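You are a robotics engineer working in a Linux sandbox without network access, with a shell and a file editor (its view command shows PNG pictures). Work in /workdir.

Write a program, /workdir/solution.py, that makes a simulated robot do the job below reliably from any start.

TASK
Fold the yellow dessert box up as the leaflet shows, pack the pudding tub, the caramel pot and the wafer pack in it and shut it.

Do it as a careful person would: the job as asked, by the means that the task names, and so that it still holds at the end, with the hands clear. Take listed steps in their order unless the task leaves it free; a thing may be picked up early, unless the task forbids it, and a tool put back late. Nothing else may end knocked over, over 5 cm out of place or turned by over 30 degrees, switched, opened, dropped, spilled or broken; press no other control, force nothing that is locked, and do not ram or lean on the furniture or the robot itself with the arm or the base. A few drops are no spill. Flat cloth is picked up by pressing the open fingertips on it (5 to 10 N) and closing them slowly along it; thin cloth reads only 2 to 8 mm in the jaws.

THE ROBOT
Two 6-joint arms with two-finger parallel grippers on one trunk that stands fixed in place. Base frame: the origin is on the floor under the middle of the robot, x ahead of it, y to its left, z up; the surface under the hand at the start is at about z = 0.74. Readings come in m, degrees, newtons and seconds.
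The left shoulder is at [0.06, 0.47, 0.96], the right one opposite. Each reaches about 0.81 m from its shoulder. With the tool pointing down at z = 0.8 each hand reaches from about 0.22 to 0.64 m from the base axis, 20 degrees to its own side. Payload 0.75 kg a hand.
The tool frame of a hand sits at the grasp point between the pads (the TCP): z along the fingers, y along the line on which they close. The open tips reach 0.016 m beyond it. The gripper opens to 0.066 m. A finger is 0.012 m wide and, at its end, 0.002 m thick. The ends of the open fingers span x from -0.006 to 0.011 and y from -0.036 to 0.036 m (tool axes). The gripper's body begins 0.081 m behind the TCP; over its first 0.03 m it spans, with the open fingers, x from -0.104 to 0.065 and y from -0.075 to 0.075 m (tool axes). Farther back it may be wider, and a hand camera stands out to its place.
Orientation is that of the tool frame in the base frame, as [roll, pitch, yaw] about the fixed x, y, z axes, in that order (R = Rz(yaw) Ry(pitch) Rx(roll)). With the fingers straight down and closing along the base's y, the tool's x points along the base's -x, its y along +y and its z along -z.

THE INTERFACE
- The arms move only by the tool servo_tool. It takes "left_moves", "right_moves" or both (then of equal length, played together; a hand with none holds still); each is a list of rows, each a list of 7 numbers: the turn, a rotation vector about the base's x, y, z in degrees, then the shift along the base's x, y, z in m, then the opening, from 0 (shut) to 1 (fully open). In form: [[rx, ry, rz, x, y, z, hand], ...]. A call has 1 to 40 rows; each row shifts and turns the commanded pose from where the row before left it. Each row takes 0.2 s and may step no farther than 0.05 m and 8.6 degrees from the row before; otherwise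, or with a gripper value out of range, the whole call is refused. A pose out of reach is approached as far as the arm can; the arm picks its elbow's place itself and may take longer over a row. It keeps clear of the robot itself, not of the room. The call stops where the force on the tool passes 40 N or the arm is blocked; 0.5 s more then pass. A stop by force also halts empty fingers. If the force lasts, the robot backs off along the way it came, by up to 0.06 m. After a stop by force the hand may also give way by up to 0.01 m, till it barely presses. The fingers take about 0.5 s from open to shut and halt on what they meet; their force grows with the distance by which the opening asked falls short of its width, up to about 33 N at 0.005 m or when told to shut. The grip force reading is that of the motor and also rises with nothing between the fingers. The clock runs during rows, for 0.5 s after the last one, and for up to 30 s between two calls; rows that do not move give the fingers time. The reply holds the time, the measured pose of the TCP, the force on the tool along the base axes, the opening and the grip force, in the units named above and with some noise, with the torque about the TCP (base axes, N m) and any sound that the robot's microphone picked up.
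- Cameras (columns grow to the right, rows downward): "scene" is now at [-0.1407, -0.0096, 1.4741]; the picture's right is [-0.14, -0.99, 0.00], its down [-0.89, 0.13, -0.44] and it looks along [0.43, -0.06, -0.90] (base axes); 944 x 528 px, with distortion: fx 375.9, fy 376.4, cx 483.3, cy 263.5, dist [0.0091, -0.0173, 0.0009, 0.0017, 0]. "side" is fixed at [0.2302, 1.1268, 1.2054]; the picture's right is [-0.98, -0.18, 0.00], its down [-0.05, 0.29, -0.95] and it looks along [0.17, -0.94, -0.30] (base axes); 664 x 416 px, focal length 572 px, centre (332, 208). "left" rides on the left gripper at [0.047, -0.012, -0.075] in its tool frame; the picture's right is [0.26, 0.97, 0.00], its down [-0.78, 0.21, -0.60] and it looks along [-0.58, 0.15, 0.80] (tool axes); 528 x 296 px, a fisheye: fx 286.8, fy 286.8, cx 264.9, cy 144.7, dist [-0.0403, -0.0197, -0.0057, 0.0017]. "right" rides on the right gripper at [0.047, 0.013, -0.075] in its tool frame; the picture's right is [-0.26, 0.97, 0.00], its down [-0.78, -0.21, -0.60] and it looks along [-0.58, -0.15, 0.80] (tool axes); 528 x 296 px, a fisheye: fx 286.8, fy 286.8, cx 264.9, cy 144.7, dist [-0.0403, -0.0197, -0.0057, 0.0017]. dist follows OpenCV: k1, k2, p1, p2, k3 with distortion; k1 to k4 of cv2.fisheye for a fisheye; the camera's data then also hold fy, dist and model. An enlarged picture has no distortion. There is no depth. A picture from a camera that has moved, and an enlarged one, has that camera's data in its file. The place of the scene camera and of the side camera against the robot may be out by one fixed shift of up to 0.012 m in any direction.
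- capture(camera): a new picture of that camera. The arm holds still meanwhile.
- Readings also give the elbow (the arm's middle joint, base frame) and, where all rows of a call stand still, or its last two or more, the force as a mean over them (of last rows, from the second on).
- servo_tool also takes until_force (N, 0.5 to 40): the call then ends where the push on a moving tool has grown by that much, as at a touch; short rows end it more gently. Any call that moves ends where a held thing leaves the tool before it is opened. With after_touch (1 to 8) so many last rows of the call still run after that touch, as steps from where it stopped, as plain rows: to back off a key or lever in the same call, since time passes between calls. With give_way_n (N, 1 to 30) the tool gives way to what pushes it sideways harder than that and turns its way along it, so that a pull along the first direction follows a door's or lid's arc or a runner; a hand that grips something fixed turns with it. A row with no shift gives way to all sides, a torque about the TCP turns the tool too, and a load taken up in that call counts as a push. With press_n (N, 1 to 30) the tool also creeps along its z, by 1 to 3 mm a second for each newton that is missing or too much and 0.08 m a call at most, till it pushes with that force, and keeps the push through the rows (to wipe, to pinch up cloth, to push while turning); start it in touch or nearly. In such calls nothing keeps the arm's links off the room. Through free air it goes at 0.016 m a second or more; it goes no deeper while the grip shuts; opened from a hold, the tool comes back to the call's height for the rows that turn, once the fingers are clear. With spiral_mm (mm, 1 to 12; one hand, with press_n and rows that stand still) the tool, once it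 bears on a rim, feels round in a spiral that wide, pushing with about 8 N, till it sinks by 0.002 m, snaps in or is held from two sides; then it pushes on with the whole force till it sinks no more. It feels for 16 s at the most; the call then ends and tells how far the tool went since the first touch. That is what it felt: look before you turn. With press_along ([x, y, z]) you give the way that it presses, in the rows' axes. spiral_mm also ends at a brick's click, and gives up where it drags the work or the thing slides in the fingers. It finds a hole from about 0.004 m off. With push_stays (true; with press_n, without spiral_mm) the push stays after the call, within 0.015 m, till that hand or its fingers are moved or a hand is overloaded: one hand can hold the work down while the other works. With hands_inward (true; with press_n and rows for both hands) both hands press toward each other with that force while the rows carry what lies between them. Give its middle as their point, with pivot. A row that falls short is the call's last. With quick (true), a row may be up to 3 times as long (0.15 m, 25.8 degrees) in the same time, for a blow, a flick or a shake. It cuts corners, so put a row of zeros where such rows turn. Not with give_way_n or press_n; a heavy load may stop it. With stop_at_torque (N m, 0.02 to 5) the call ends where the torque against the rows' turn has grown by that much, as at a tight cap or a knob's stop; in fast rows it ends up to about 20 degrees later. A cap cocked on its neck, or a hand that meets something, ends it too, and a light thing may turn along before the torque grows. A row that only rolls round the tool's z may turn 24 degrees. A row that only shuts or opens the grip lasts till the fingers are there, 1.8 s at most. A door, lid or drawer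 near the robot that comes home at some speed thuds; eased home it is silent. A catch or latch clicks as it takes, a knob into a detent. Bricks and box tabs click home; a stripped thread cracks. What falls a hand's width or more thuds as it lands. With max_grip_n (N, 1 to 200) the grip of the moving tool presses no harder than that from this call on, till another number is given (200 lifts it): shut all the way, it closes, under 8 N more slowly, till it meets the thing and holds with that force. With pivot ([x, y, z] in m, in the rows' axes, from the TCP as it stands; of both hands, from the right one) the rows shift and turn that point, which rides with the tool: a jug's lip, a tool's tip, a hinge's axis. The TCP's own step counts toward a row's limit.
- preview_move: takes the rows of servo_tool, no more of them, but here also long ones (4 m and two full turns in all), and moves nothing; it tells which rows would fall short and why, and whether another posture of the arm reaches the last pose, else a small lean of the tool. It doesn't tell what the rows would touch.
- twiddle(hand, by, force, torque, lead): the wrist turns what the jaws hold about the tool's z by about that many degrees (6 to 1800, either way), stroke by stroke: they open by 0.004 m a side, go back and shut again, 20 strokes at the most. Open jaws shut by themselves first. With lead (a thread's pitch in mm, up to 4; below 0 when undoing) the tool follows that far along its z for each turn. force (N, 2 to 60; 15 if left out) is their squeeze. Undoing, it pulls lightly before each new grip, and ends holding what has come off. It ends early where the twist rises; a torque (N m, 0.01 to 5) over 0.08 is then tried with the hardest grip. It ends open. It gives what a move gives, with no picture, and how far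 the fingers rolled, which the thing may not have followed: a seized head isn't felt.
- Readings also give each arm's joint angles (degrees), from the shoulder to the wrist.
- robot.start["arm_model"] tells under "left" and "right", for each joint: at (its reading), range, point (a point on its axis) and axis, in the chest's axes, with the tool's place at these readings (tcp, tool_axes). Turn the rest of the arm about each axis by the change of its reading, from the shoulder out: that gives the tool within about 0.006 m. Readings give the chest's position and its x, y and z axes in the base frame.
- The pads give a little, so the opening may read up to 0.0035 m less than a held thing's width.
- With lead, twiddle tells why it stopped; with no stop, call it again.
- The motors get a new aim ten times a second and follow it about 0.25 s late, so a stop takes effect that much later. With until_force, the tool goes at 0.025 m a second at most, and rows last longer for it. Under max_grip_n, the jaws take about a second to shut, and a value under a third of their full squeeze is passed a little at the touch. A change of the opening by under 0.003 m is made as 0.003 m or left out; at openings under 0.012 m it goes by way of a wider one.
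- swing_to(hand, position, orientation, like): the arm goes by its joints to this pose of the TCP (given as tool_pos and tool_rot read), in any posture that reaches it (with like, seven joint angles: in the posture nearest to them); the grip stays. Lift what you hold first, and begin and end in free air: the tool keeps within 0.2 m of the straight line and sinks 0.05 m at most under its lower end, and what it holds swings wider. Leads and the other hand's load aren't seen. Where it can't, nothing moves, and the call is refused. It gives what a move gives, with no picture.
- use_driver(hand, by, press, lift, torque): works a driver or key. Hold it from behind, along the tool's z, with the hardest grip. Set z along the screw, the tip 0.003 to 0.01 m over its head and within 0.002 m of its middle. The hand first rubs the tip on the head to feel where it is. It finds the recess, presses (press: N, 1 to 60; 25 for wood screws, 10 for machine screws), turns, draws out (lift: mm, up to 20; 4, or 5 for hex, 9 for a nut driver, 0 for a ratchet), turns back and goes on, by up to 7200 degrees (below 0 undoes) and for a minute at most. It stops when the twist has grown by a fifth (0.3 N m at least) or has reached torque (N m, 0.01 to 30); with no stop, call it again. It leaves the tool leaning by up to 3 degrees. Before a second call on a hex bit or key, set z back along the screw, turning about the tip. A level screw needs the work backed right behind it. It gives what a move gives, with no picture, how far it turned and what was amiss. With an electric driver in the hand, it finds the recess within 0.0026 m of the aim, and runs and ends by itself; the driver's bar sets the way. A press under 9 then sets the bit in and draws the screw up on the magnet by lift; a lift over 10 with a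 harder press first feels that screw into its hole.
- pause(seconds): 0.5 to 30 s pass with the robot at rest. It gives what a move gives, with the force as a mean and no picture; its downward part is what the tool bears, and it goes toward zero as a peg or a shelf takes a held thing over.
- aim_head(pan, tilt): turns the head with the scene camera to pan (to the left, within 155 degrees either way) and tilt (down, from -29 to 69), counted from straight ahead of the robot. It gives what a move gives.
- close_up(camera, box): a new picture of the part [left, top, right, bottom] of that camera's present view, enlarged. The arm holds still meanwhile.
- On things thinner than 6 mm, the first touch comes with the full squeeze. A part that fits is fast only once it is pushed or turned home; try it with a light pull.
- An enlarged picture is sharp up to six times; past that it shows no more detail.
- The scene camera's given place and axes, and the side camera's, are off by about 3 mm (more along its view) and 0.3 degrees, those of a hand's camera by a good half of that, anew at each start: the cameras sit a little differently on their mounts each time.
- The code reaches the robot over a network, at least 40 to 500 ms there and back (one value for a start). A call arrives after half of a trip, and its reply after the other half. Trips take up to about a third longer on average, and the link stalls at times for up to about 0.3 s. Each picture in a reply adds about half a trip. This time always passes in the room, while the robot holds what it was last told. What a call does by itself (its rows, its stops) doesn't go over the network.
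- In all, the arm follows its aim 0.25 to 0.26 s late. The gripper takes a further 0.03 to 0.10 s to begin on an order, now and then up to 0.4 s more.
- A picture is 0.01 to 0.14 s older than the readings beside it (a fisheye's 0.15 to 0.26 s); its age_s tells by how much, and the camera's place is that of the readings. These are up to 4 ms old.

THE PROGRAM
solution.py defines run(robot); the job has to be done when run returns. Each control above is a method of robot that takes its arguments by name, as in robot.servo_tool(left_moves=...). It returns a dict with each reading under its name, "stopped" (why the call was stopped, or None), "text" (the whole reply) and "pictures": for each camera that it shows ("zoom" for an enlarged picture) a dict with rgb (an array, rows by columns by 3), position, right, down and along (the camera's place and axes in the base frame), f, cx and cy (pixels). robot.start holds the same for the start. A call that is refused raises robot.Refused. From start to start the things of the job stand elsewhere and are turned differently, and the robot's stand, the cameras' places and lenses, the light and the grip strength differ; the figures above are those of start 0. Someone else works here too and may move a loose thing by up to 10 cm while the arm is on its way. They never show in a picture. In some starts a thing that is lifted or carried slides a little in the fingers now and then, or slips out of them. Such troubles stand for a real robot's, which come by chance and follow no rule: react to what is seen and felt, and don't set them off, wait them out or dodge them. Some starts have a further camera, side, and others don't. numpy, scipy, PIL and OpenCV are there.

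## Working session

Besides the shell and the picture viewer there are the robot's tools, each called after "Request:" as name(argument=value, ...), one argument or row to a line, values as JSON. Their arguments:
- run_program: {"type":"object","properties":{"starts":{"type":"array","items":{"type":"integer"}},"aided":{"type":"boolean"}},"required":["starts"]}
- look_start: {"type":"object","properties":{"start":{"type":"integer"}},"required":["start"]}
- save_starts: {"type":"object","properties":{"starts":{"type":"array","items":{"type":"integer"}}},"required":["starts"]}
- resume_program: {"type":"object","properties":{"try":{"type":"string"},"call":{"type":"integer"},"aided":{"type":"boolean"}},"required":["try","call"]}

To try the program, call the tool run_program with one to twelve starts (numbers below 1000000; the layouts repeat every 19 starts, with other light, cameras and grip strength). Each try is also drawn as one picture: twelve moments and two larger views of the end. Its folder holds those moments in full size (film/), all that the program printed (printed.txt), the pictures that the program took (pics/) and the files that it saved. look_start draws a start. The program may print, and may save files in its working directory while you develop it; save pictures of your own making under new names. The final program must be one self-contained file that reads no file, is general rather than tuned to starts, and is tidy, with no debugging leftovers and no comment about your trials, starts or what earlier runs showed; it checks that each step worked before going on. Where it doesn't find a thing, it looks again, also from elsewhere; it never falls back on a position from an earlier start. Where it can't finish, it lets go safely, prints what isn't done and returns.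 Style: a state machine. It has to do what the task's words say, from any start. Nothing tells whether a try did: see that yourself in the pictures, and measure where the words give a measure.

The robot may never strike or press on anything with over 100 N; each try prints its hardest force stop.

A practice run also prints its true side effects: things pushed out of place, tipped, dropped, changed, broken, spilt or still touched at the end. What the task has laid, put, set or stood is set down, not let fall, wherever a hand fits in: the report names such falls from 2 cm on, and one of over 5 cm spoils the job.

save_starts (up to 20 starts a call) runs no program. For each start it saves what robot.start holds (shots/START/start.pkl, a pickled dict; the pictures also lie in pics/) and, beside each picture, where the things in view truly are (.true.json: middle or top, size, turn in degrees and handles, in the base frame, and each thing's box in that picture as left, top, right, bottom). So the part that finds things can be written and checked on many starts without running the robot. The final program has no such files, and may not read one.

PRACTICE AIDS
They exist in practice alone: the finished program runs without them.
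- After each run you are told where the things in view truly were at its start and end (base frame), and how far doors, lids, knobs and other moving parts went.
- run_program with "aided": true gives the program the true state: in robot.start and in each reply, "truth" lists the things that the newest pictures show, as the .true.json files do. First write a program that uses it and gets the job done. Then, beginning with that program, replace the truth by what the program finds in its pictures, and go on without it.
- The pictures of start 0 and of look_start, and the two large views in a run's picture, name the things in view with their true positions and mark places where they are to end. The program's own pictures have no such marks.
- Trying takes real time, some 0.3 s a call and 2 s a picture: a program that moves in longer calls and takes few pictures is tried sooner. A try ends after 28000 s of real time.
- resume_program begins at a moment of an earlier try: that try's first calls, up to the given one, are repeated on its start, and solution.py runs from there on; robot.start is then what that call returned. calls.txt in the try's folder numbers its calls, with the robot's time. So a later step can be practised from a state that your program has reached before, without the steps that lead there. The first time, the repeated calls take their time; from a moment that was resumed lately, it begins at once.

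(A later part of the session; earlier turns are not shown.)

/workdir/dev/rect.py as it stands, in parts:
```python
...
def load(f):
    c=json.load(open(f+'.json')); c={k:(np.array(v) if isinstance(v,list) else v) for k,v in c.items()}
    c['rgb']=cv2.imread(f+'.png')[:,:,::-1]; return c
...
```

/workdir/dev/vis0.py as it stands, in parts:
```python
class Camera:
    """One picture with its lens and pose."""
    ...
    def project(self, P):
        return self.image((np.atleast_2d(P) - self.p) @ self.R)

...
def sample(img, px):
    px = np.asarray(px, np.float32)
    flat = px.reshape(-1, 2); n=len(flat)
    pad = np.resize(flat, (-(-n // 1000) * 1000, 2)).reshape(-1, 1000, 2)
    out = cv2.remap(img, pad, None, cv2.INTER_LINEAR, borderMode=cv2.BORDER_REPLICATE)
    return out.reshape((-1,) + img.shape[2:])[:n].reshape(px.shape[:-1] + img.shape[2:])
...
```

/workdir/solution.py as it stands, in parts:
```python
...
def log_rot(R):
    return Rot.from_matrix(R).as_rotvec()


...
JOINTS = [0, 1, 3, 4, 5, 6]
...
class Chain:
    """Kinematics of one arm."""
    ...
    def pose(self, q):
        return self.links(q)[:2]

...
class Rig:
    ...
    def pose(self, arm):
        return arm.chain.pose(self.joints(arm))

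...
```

View /tmp/m.png

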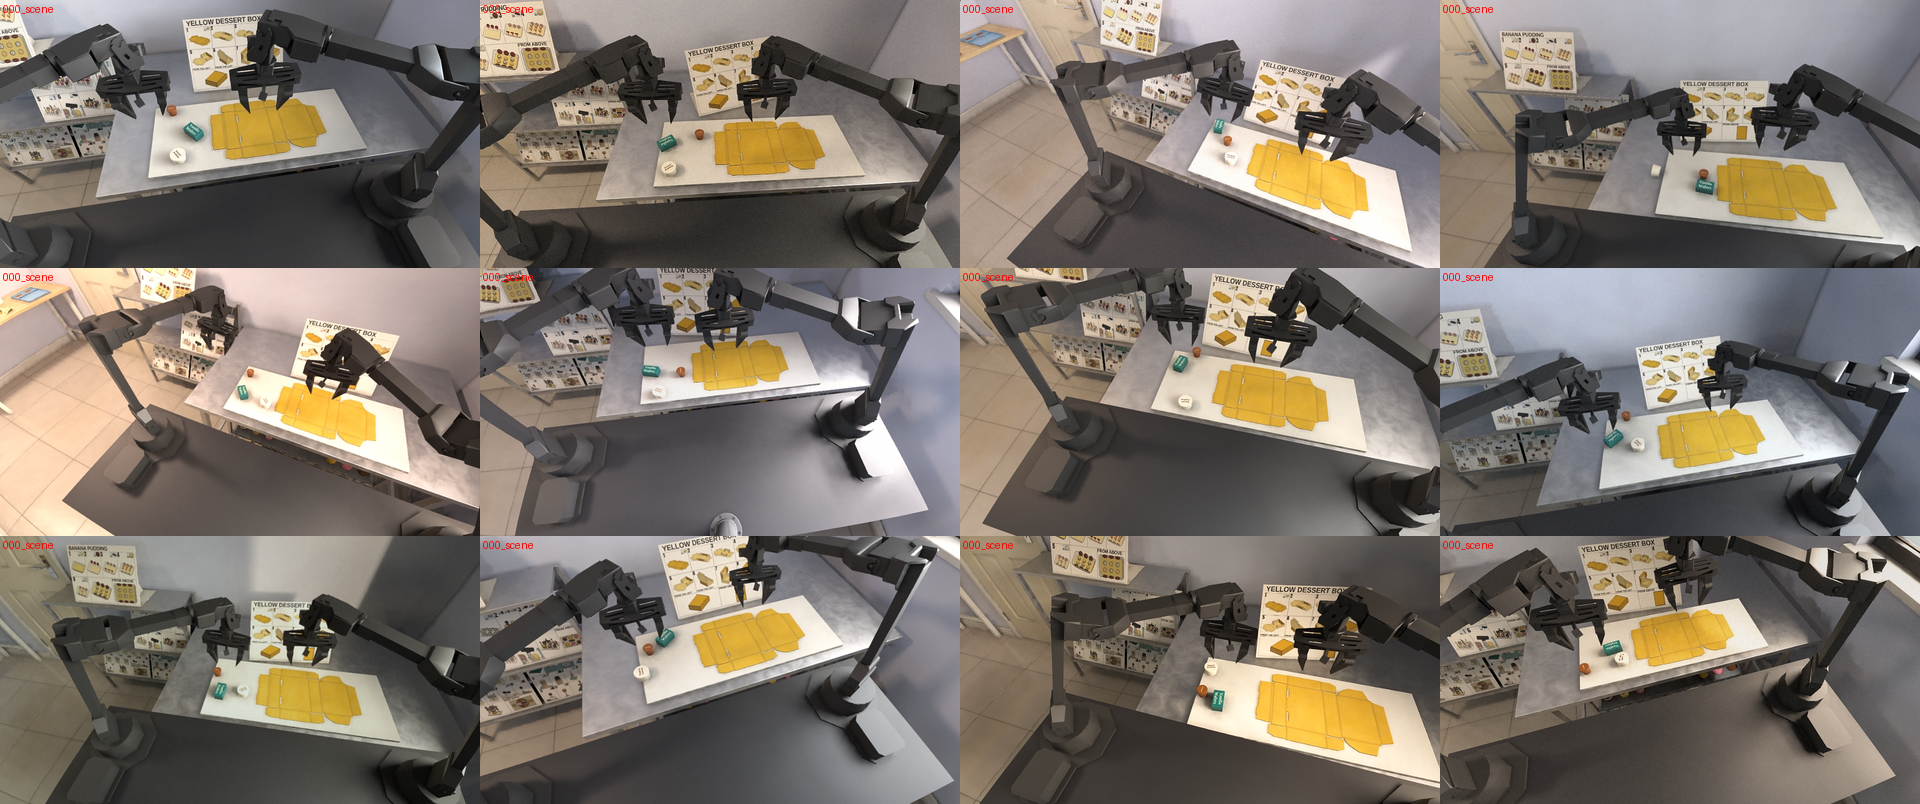

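```bash
cd /workdir/runs; for r in 024 034 036 039 040; do echo "== $r"; cut -c1-170 ${r}_start3/printed.txt | head -32; done
```

```text
== 024
[4] drag  box 0.408 -0.089 y4 t0 
[11] book top box 0.433 -0.083 y1 t32 B=3 BEf=4 Wf=28 Sf=30 L=3 Sn=9 | e[11  7 -2] r[ 1 -1  0] F[-6  4 -4] g66.0/0
[13] book down box 0.415 -0.083 y1 t3 Wf=2 Sf=3 Sn=1
[15] book free box 0.412 -0.085 y1 t0 Wf=7 Sf=8
[23] lid top box 0.412 -0.084 y1 t0 B=4 L=6 | e[0 1 1] r[1 0 0] F[ 0 -7 -4] g65.3/3
[29] lid top box 0.413 -0.084 y1 t0  | e[ 0 16  4] r[2 0 0] F[ 3  1 -5] g66.0/0
[36] lid top box 0.413 -0.084 y1 t0  | e[-4 13  4] r[1 0 0] F[ 0 -2 -6] g66.0/0
[41] side-1 top box 0.413 -0.084 y1 t0 Sf=8 Sn=132 | e[ 2 -3  0] r[0 0 0] F[-10  -6   4] g66.0/0
[47] side1 top box 0.413 -0.084 y1 t0 Sf=134 Sn=68 | e[-4  3 -1] r[0 1 0] F[14  8 -2] g66.0/0
[49] side1 rest box 0.413 -0.084 y1 t0 Sf=70 Sn=68
== 034
[55] side-1 top box 0.414 -0.083 y1 t0 Sf=70 BEn=-42 FEn=-43 Sn=151 | e[ 5 -1  2] r[-1 -1  1] F[-14  -5  13] g66.0/0
[58] side-1 rest box 0.414 -0.083 y2 t0 Sf=70 BEn=-23 FEn=-23 Sn=81
[62] side1 top box 0.411 -0.084 y0 t0 BEf=-18 FEf=-18 Sf=143 BEn=-23 FEn=-23 Sn=81 | e[-4  3  3] r[-2 -2  3] F[14  5  7] g66.0/1
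[65] side1 rest box 0.411 -0.084 y0 t0 BEf=-6 FEf=-6 Sf=79 BEn=-23 FEn=-23 Sn=81
== 036
[68] bear1 top box 0.411 -0.084 y0 t0 BEf=94 Sf=78 Sn=81 | e[ 0  2 -2] r[0 0 0] F[-8 -7  2] g44.2/0
[70] bear1 top box 0.411 -0.084 y0 t0 BEf=158 Sf=64 Sn=81 | e[ 1 -1 -2] r[0 0 0] F[-12  -6   2] g9.9/0
[74] bear-1 top box 0.411 -0.084 y0 t0 BEf=83 BEn=96 Sn=79 | e[-2  2 -2] r[0 0 0] F[-7 -6  4] g43.7/0
[76] bear-1 top box 0.411 -0.084 y0 t0 Sf=64 BEn=172 Sn=78 | e[-2  2 -2] r[1 0 0] F[ 6  2 -6] g9.4/0
[84] swap  box 0.406 -0.047 y0 t0 BEf=83 FEf=-6 Sf=64 BEn=92 FEn=-22 Sn=78
[92] fear1 top box 0.406 -0.049 y0 t0 FEf=94 Sf=79 Sn=78 | e[-1 -3  3] r[0 0 0] F[-8 10  3] g44.4/0
[94] fear1 top box 0.406 -0.049 y0 t0 FEf=162 Sf=69 Sn=78 | e[5 2 3] r[ 0 -1  0] F[-2  2  3] g9.2/0
[98] fear-1 top box 0.405 -0.049 y0 t0 FEf=85 Sf=68 FEn=95 Sn=82 | e[-1 -1  0] r[0 0 0] F[-7 12  3] g43.9/0
[100] fear-1 top box 0.405 -0.050 y0 t0 FEf=85 Sf=68 FEn=171 Sn=67 | e[-9 -4 -2] r[0 1 0] F[ 7 -8 -7] g10.4/0
[106] grip  box 0.404 -0.050 y0 t0 BEf=83 FEf=85 BEn=88 FEn=90 Sn=90 | e[-2  0 -1] r[0 0 0] F[-5 -5  4] g2.0/24
[113] raise top box 0.401 -0.049 y0 t0 F=45 FEf=85 FEn=91 Sn=89 | e[ 0 -2 -2] r[0 0 0] F[ 12 -15   0] g66.0/0
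[116] roll top box 0.402 -0.050 y0 t0 F=85 I=3 FEf=88 Sf=68 FEn=91 Sn=89 T=4 | e[4 3 0] r[0 0 1] F[-8 11  0] g59.8/0
[118] roll top box 0.402 -0.050 y-1 t0 F=92 I=13 FEf=104 Sf=70 FEn=114 Sn=89 T=36 | e[ 2  4 -1] r[0 1 1] F[-5 12  2] g64.8/0
[120] roll top box 0.402 -0.050 y-1 t0 F=91 I=11 FEf=114 Sf=88 FEn=105 Sn=89 T=79 | e[4 3 2] r[0 0 0] F[-9 13  4] g49.8/0
[122] roll top box 0.402 -0.050 y-1 t0 F=89 I=53 FEf=91 Sf=89 FEn=90 Sn=89 T=91 | e[ 3 -1  7] r[ 0 -1  0] F[-6  9  7] g29.2/4
[124] roll top box 0.401 -0.049 y1 t0 F=89 I=65 FEf=90 Sf=90 FEn=90 Sn=90 T=95 | e[ 1 -4  5] r[ 0 -1  0] F[-11  14   5] g19.6/20
[126] roll top box 0.400 -0.045 y2 t0 F=52 I=34 FEf=85 Sf=80 FEn=89 Sn=89 T=53 | e[-4 -4  1] r[1 0 0] F[-3  3 -4] g29.9/0
== 039
[124] low down box 0.402 -0.050 y0 t0 F=89 I=63 Sf=90 FEn=90 Sn=90 T=95 | e[-1  2 -1] r[1 0 0] F[-13  19  13] g27.9/0
[126] low pinch box 0.402 -0.051 y-1 t0 F=90 I=109 Sf=88 FEn=90 Sn=89 T=71 | e[ 1  0 -1] r[0 0 0] F[ 12 -16  -4] g8.3/20
[128] low ease box 0.402 -0.051 y0 t0 F=90 I=108 Sf=88 FEn=90 Sn=89 T=70 | e[2 1 2] r[0 0 0] F[-12  17   2] g18.4/0
[130] low again box 0.403 -0.052 y-1 t0 F=90 I=110 Sf=88 FEn=90 Sn=89 T=70 | e[ 2 -2  2] r[0 0 0] F[ 12 -15  -1] g8.3/20
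[132] low lean+ box 0.403 -0.050 y0 t2 F=90 I=109 Sf=88 FEn=90 Sn=89 T=70 | e[2 0 5] r[0 0 1] F[ 12 -15   1] g10.4/24
[134] low open box 0.403 -0.049 y1 t0 F=90 I=103 Sf=88 FEn=90 Sn=88 T=76 | e[-3 -4  1] r[0 0 0] F[-5  7  1] g27.0/0
== 040
[138] free  box 0.403 -0.049 y1 t0 F=90 I=103 Sf=88 Sn=89 T=76
  ~ 141 heard: click, click
[142] rim top box 0.403 -0.045 y1 t3 F=89 I=94 T=85 | e[0 2 0] r[ 1 -1 -1] F[ 4 -7 19] g59.7/0
[144] rim  box 0.399 -0.040 y1 t0 F=89 I=94 T=85
[153] back top box 0.400 -0.039 y2 t6 L=-1 | e[2 4 2] r[0 0 0] F[-7 -6  3] g50.2/1
[155] back top box 0.401 -0.036 y1 t0 L=4 | e[1 8 2] r[1 0 0] F[-7 -4  3] g50.3/1
[157] back top box 0.401 -0.036 y1 t0 B=81 L=17 Fl=3 | e[-4  2  5] r[1 0 0] F[-10 -10  -3] g50.0/0
[160] back  box 0.401 -0.036 y2 t0 B=33 Fl=1
[163] wing-1 top box 0.405 -0.031 y2 t0 L=58 Fl=1 Wn=3 | e[ 9 -7  2] r[ 1  0 -2] F[ -5 -16  16] g0.0/18
[165] wing-1 top box 0.407 -0.030 y4 t0 L=73 Fl=1 Wn=6 | e[-9  7  4] r[1 0 2] F[-17  -9  18] g0.0/19
[167] wing-1 top box 0.408 -0.030 y4 t0 Fl=1 Wn=1 | e[-1 -1 -3] r[0 0 1] F[ 7  4 -3] g20.2/0
[170] wing-1 top box 0.409 -0.031 y5 t0 L=38 Fl=1 Wn=1 | e[ 4 -3 -5] r[-1  0  0] F[-8 -4  2] g35.5/0
[172] wing-1 top box 0.409 -0.031 y5 t0 L=34 Fl=-1 Wn=1 | e[ 3 -2 -4] r[0 0 0] F[ 1 -1  2] g2.4/24
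[174] wing-1 top box 0.408 -0.031 y5 t0 Fl=-1 Wn=1 | e[ 0  0 -2] r[0 0 1] F[ 6  4 -2] g66.0/0
[177] wing1 top box 0.408 -0.032 y5 t0 Wf=10 L=34 Fl=-1 | e[ 0 -1 -3] r[0 0 0] F[-2  0  3] g0.0/19
[179] wing1 top box 0.408 -0.032 y5 t0 Wf=10 L=34 Fl=-1 | e[ 0  0 -5] r[0 0 0] F[ 8  4 -3] g0.0/19
[181] wing1 top box 0.408 -0.032 y5 t0 B=16 Wf=10 | e[ 0 -1 -2] r[-1  0  0] F[-16  -8  -2] g19.9/0
[184] wing1 top box 0.408 -0.033 y5 t0 Wf=10 L=34 Fl=-1 | e[-3  4 -4] r[0 1 0] F[12  5 -4] g36.0/0
[186] wing1 top box 0.408 -0.033 y5 t0 Wf=10 L=34 Fl=-1 | e[ 0  1 -4] r[0 0 0] F[11  6 -2] g0.0/19
[188] wing1 top box 0.408 -0.033 y5 t0 Wf=10 Fl=-1 | e[ 1 -1 -3] r[0 0 0] F[-14  -6   0] g66.0/0
[191] flap top box 0.408 -0.033 y5 t0 Wf=10 L=34 Fl=1 | e[-1  0 -6] r[0 0 0] F[2 1 3] g2.0/24
[193] flap top box 0.398 -0.045 y9 t0 Wf=10 L=53 Fl=83 Wn=1 | e[-1  3  0] r[0 0 0] F[-10 -14   4] g2.0/24
[195] flap top box 0.395 -0.044 y6 t0 Wf=10 L=37 Fl=27 | e[ 0 -1 -4] r[0 1 0] F[ 1  0 -5] g39.8/0
```

```bash
cd /workdir/dev; cat > /tmp/t.py <<'EOF'
import pickle,numpy as np,cv2,json
from scipy.spatial.transform import Rotation as Rot
exec(open('/workdir/dev/vis0.py').read())
out=[]
for s in(5,13,6,15):
    st=pickle.load(open(f'/workdir/shots/{s}/start.pkl','rb')); cam=Camera(st['pictures']['scene'])
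    T={t['name']:t for t in json.load(open(f'/workdir/shots/{s}/pics/000_scene.true.json'))['things']}; c=T['yellow dessert box']['centre']
    xs=c[0]+0.45-np.arange(360)*0.002; ys=c[1]+0.7-np.arange(450)*0.002
    P=np.stack(np.broadcast_arrays(xs[:,None],ys[None],0.74),-1); im=sample(cam.rgb,cam.project(P.reshape(-1,3)).reshape(360,450,2)).copy()
    im=cv2.resize(im,None,fx=2,fy=2)
    for k in range(0,900,100): im[:6,k]=255,0,0; im[min(k,719),:6]=255,0,0
    out.append(im)
cv2.imwrite('/tmp/m.png',np.vstack([np.hstack(out[:2]),np.hstack(out[2:])])[...,::-1])
EOF
python /tmp/t.py
```

```text
(no output)
```

View /tmp/m.png

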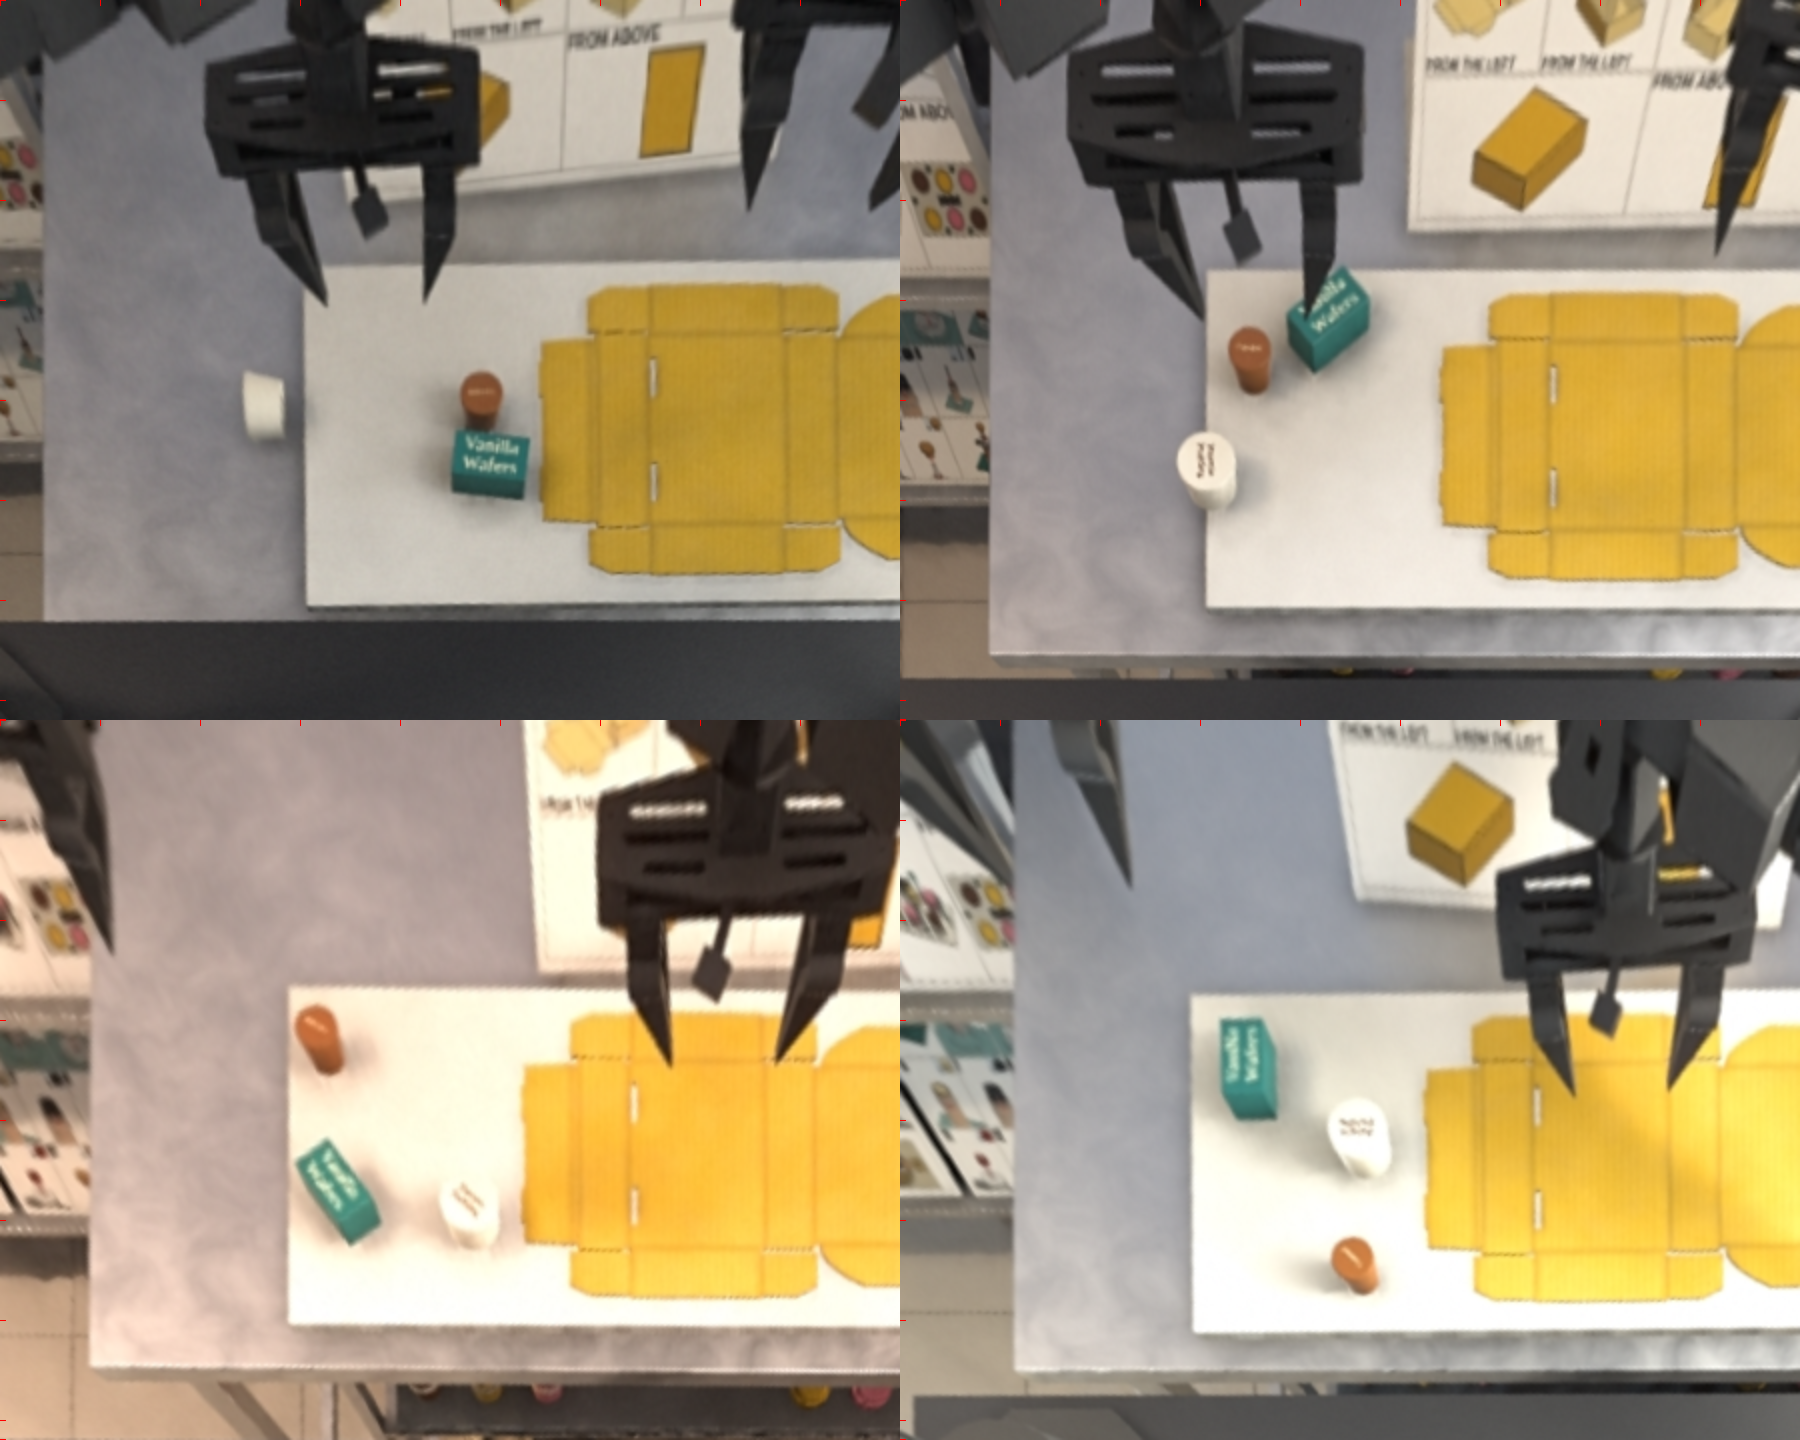

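```bash
cd /workdir/dev; ls -la ../runs/*/cal.pkl; cat an10.py an11.py mk.sh; python - <<'EOF'
import runpy,pickle,numpy as np
M=runpy.run_path('/workdir/solution.py'); globals().update(M)
f=open('/workdir/runs/051_start3/snap.pkl','rb'); st=pickle.load(open('/workdir/shots/3/start.pkl','rb')); ch={h:Chain(st,h) for h in('left','right')}; E=[]
try:
    while 1:
        m,d,A,p,r=pickle.load(f)
        for h in ch:
            q=np.radians(np.array(r[h+'_joint angles'])[JOINTS]); p,R=ch[h].pose(q); E.append(np.r_[(p-r[h+'_tool_pos'])*1000,np.degrees(log_rot(R@Rot.from_euler('xyz',r[h+'_tool_rot'],degrees=True).as_matrix().T))])
except EOFError: pass
E=np.array(E); print(E[::2].mean(0),E[::2].std(0),E[1::2].mean(0),E[1::2].std(0),sep='\n'); print(r['text']); print({k:v for k,v in st['pictures']['left'].items() if k!='rgb'}); print(st['arm_model']['left'])
EOF
```

```text
-rw-r--r-- 1 agent agent 27043075 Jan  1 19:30 ../runs/016_start0/cal.pkl
-rw-r--r-- 1 agent agent 27041522 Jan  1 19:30 ../runs/016_start3/cal.pkl
-rw-r--r-- 1 agent agent 27041659 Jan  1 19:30 ../runs/016_start6/cal.pkl
exec(open('lib0.py').read()); exec(open('kin.py').read()); exec(open('vis0.py').read())
from scipy.optimize import least_squares
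D=pickle.load(open('/tmp/cal9.pkl','rb'))
def grav(k,q):
    p,R,J,P=k.fk(q,True); A=J[3:].T
    m=[(1,(P[1]+P[2])/2,0.8),(2,(P[2]+P[3])/2,0.32),(3,(P[3]+P[4])/2,0.41),(4,(P[4]+P[5])/2,0.12),(5,p-R[:,2]*0.12-R[:,0]*0.01,0.6)]
    return np.array([sum(np.cross(c-P[i],[0,0,-9.81*w])@A[i] for j,c,w in m if j>=i) for i in range(6)])
for mode in ('off','off+cam','off+cam+grav'):
  print(mode)
  for st,(start,L) in D.items():
    for h in('left','right'):
        k=Kin(start,h); S=[]
        for d in L:
            if d['h']!=h or d['g'].sum()<70 or np.sqrt(np.diag(d['C'])[:3]).max()*300>1.3: continue
            r=d['r']; p,R=np.array(r[h+'_tool_pos']),rpy(r[h+'_tool_rot']); q=k.ik(p,R,np.radians(np.array(r[h+'_joint angles'])[JI]))[0]
            S.append((q,R.T@(d['p0']-p),R.T@d['R0'],d,grav(k,q)))
        def res(x,rep=False):
            out=[]
            for q,cp,cR,d,g in S:
                p,R=k.fk(q+np.radians(x[:6]+x[12:18]*g)); 
                pc=p+R@(cp+x[6:9]/1000); Rc=R@rv(x[9:12])@cR
                e=np.r_[pc-d['p'],logR(Rc@d['R'].T)]
                if rep: out.append(np.r_[1000*(e[:3]+np.cross(e[3:],p-pc)),np.degrees(e[3:])])
                else: out.append(np.linalg.cholesky(np.linalg.inv(d['C']*0.3+np.diag([.0003]*3+[.001]*3)**2)).T@e)
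            if rep: return np.array(out)
            return np.r_[np.ravel(out),x[:6]/3,x[6:12]/[2,2,2,.3,.3,.3]*(1 if 'cam' in mode else 1e3),x[12:]*(1 if 'grav' in mode else 1e3)]
        o=least_squares(res,np.zeros(18),loss='soft_l1'); E=res(o.x,True)
        print(st,h[0],len(S),'off',np.round(o.x[:6],2),'cam',np.round(o.x[6:12],1),'g',np.round(o.x[13:17],2),'med|e|',np.round(np.median(np.abs(E),0),2))
exec(open('an10.py').read().split('for mode')[0])
G=[]
for st,(start,L) in D.items():
    for h in('left','right'):
        k=Kin(start,h); S=[]; qp=None
        for d in L:
            if d['h']!=h: continue
            r=d['r']; p,R=np.array(r[h+'_tool_pos']),rpy(r[h+'_tool_rot']); q=k.ik(p,R,np.radians(np.array(r[h+'_joint angles'])[JI]))[0]
            sg=np.sign(q-qp) if qp is not None else np.zeros(6); qp=q
            if d['g'].sum()<70 or np.sqrt(np.diag(d['C'])[:3]).max()*300>1.3: continue
            _,_,J,_=k.fk(q,True); cp=d['p0']-p; Jc=np.vstack([J[:3]+np.cross(J[3:].T,cp).T,J[3:]])
            W=np.linalg.cholesky(np.linalg.inv(d['C']*0.3+np.diag([.0002]*3+[.0005]*3)**2)).T
            S.append((q,R.T@cp,R.T@d['R0'],d,grav(k,q),sg,W))
        G.append((k,S))
print('grav',np.round(G[0][1][0][4],2))
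for mode in ('','g','b','s','gbs'):
    def res(x,rep=False):
        out=[]; y=x[-18:]
        for i,(k,S) in enumerate(G):
            z=x[12*i:12*i+12]
            for q,cp,cR,d,g,sg,W in S:
                p,R=k.fk(q+np.radians(z[:6]+y[:6]*g+y[6:12]*sg+y[12:]*np.tanh(g/0.05))); pc=p+R@(cp+z[6:9]/1000); Rc=R@rv(z[9:12])@cR
                e=np.r_[pc-d['p'],logR(Rc@d['R'].T)]
                out.append(np.r_[1000*(e[:3]+np.cross(e[3:],p-pc)),np.degrees(e[3:])] if rep else W@e)
            if not rep: out.append(z/[3,3,3,3,3,3,2,2,2,.3,.3,.3])
        if rep: return np.array(out)
        return np.r_[np.concatenate(out),y*np.repeat([1 if c in mode else 1e3 for c in 'gbs'],6)]
    o=least_squares(res,np.zeros(90),loss='soft_l1',max_nfev=8); E=res(o.x,True)
    print(mode,round(o.cost),np.round(o.x[-18:],2),np.round(np.median(np.abs(E),0),2),flush=True)
print(np.round(o.x[:72].reshape(6,12),1))
#!/bin/bash
cat "$@" > /workdir/solution.py
[-0.2057  0.0561  0.1814 -0.0033  0.0133  0.0205]
[0.2843 0.1918 0.2942 0.0483 0.0395 0.0647]
[-0.2697  0.0262  0.1021 -0.0087 -0.0006  0.011 ]
[0.2431 0.2299 0.3097 0.0497 0.0471 0.0473]
time: 599.8
left_tool_pos: [0.3835, 0.3006, 0.9028]
left_tool_rot: [178.7, -1.2, -89.6]
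left_contact_force: [9.6, -5.1, -1.7]
left_ft_torque: [0.1, 0.03, 0.07]
left_opening: 0.0496
left_grip_force: 0.1
left_joint angles: [26.7, 8.8, 0.0, 110.1, 1.9, 61.8, 116.1]
left_elbow: [0.1539, 0.423, 1.2472]
right_tool_pos: [0.3802, -0.3034, 0.8992]
right_tool_rot: [-179.4, -1.0, 89.7]
right_contact_force: [6.1, 3.0, -1.0]
right_ft_torque: [0.01, -0.09, -0.01]
right_opening: 0.0658
right_grip_force: 0.0
right_joint angles: [26.8, 8.1, 0.0, 111.9, 1.4, 60.1, 116.4]
right_elbow: [0.15, -0.424, 1.2489]
left joints allow a turn about the tool's z of: [290.0, -60.0]
chest position: [-0.0002, 0.0, 0.9602]
chest axes: [[1.0, 0.0, 0.0], [0.0, 1.0, 0.0], [0.0, 0.0, 1.0]]
head pan, tilt: [0.0, 54.6]
{'position': array([0.3352, 0.2426, 1.0952]), 'right': array([-0.2539,  0.9671,  0.0145]), 'down': array([0.7861, 0.1975, 0.5858]), 'along': array([ 0.5636,  0.1601, -0.8104]), 'f': 286.8, 'cx': 264.9, 'cy': 144.7, 'fy': 286.8, 'dist': array([-0.0403, -0.0197, -0.0057,  0.0017]), 'model': 'fisheye', 'age_s': 0.223}
{'at': [33.7, 6.22, 0.0, 90.2, 0.02, 84.8, 33.53], 'range': [[-175.0, 175.0], [-104.0, 70.0], [0.0, 0.0], [2.0, 178.0], [-175.0, 175.0], [-105.0, 126.0], [-175.0, 175.0]], 'point': [[0.06, 0.47, -0.048], [0.06, 0.47, 0.0], [0.06, 0.47, 0.0], [0.1363, 0.4191, 0.2918], [0.3016, 0.3088, 0.2694], [0.3843, 0.2537, 0.2582], [0.3824, 0.2549, 0.1535]], 'axis': [[0.0, 0.0, -1.0], [0.5549, 0.8319, 0.0], [0.0, 0.0, 0.0], [0.5549, 0.8319, 0.0], [-0.8267, 0.5514, 0.1118], [0.5549, 0.8319, -0.0003], [0.0179, -0.0116, 0.9998]], 'slides': [False, False, False, False, False, False, False], 'tcp': [0.3808, 0.256, 0.0585], 'tool_axes': [[-0.9999, 0.0021, 0.0171], [0.0023, 0.9999, 0.0115], [-0.0171, 0.0116, -0.9998]]}
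```

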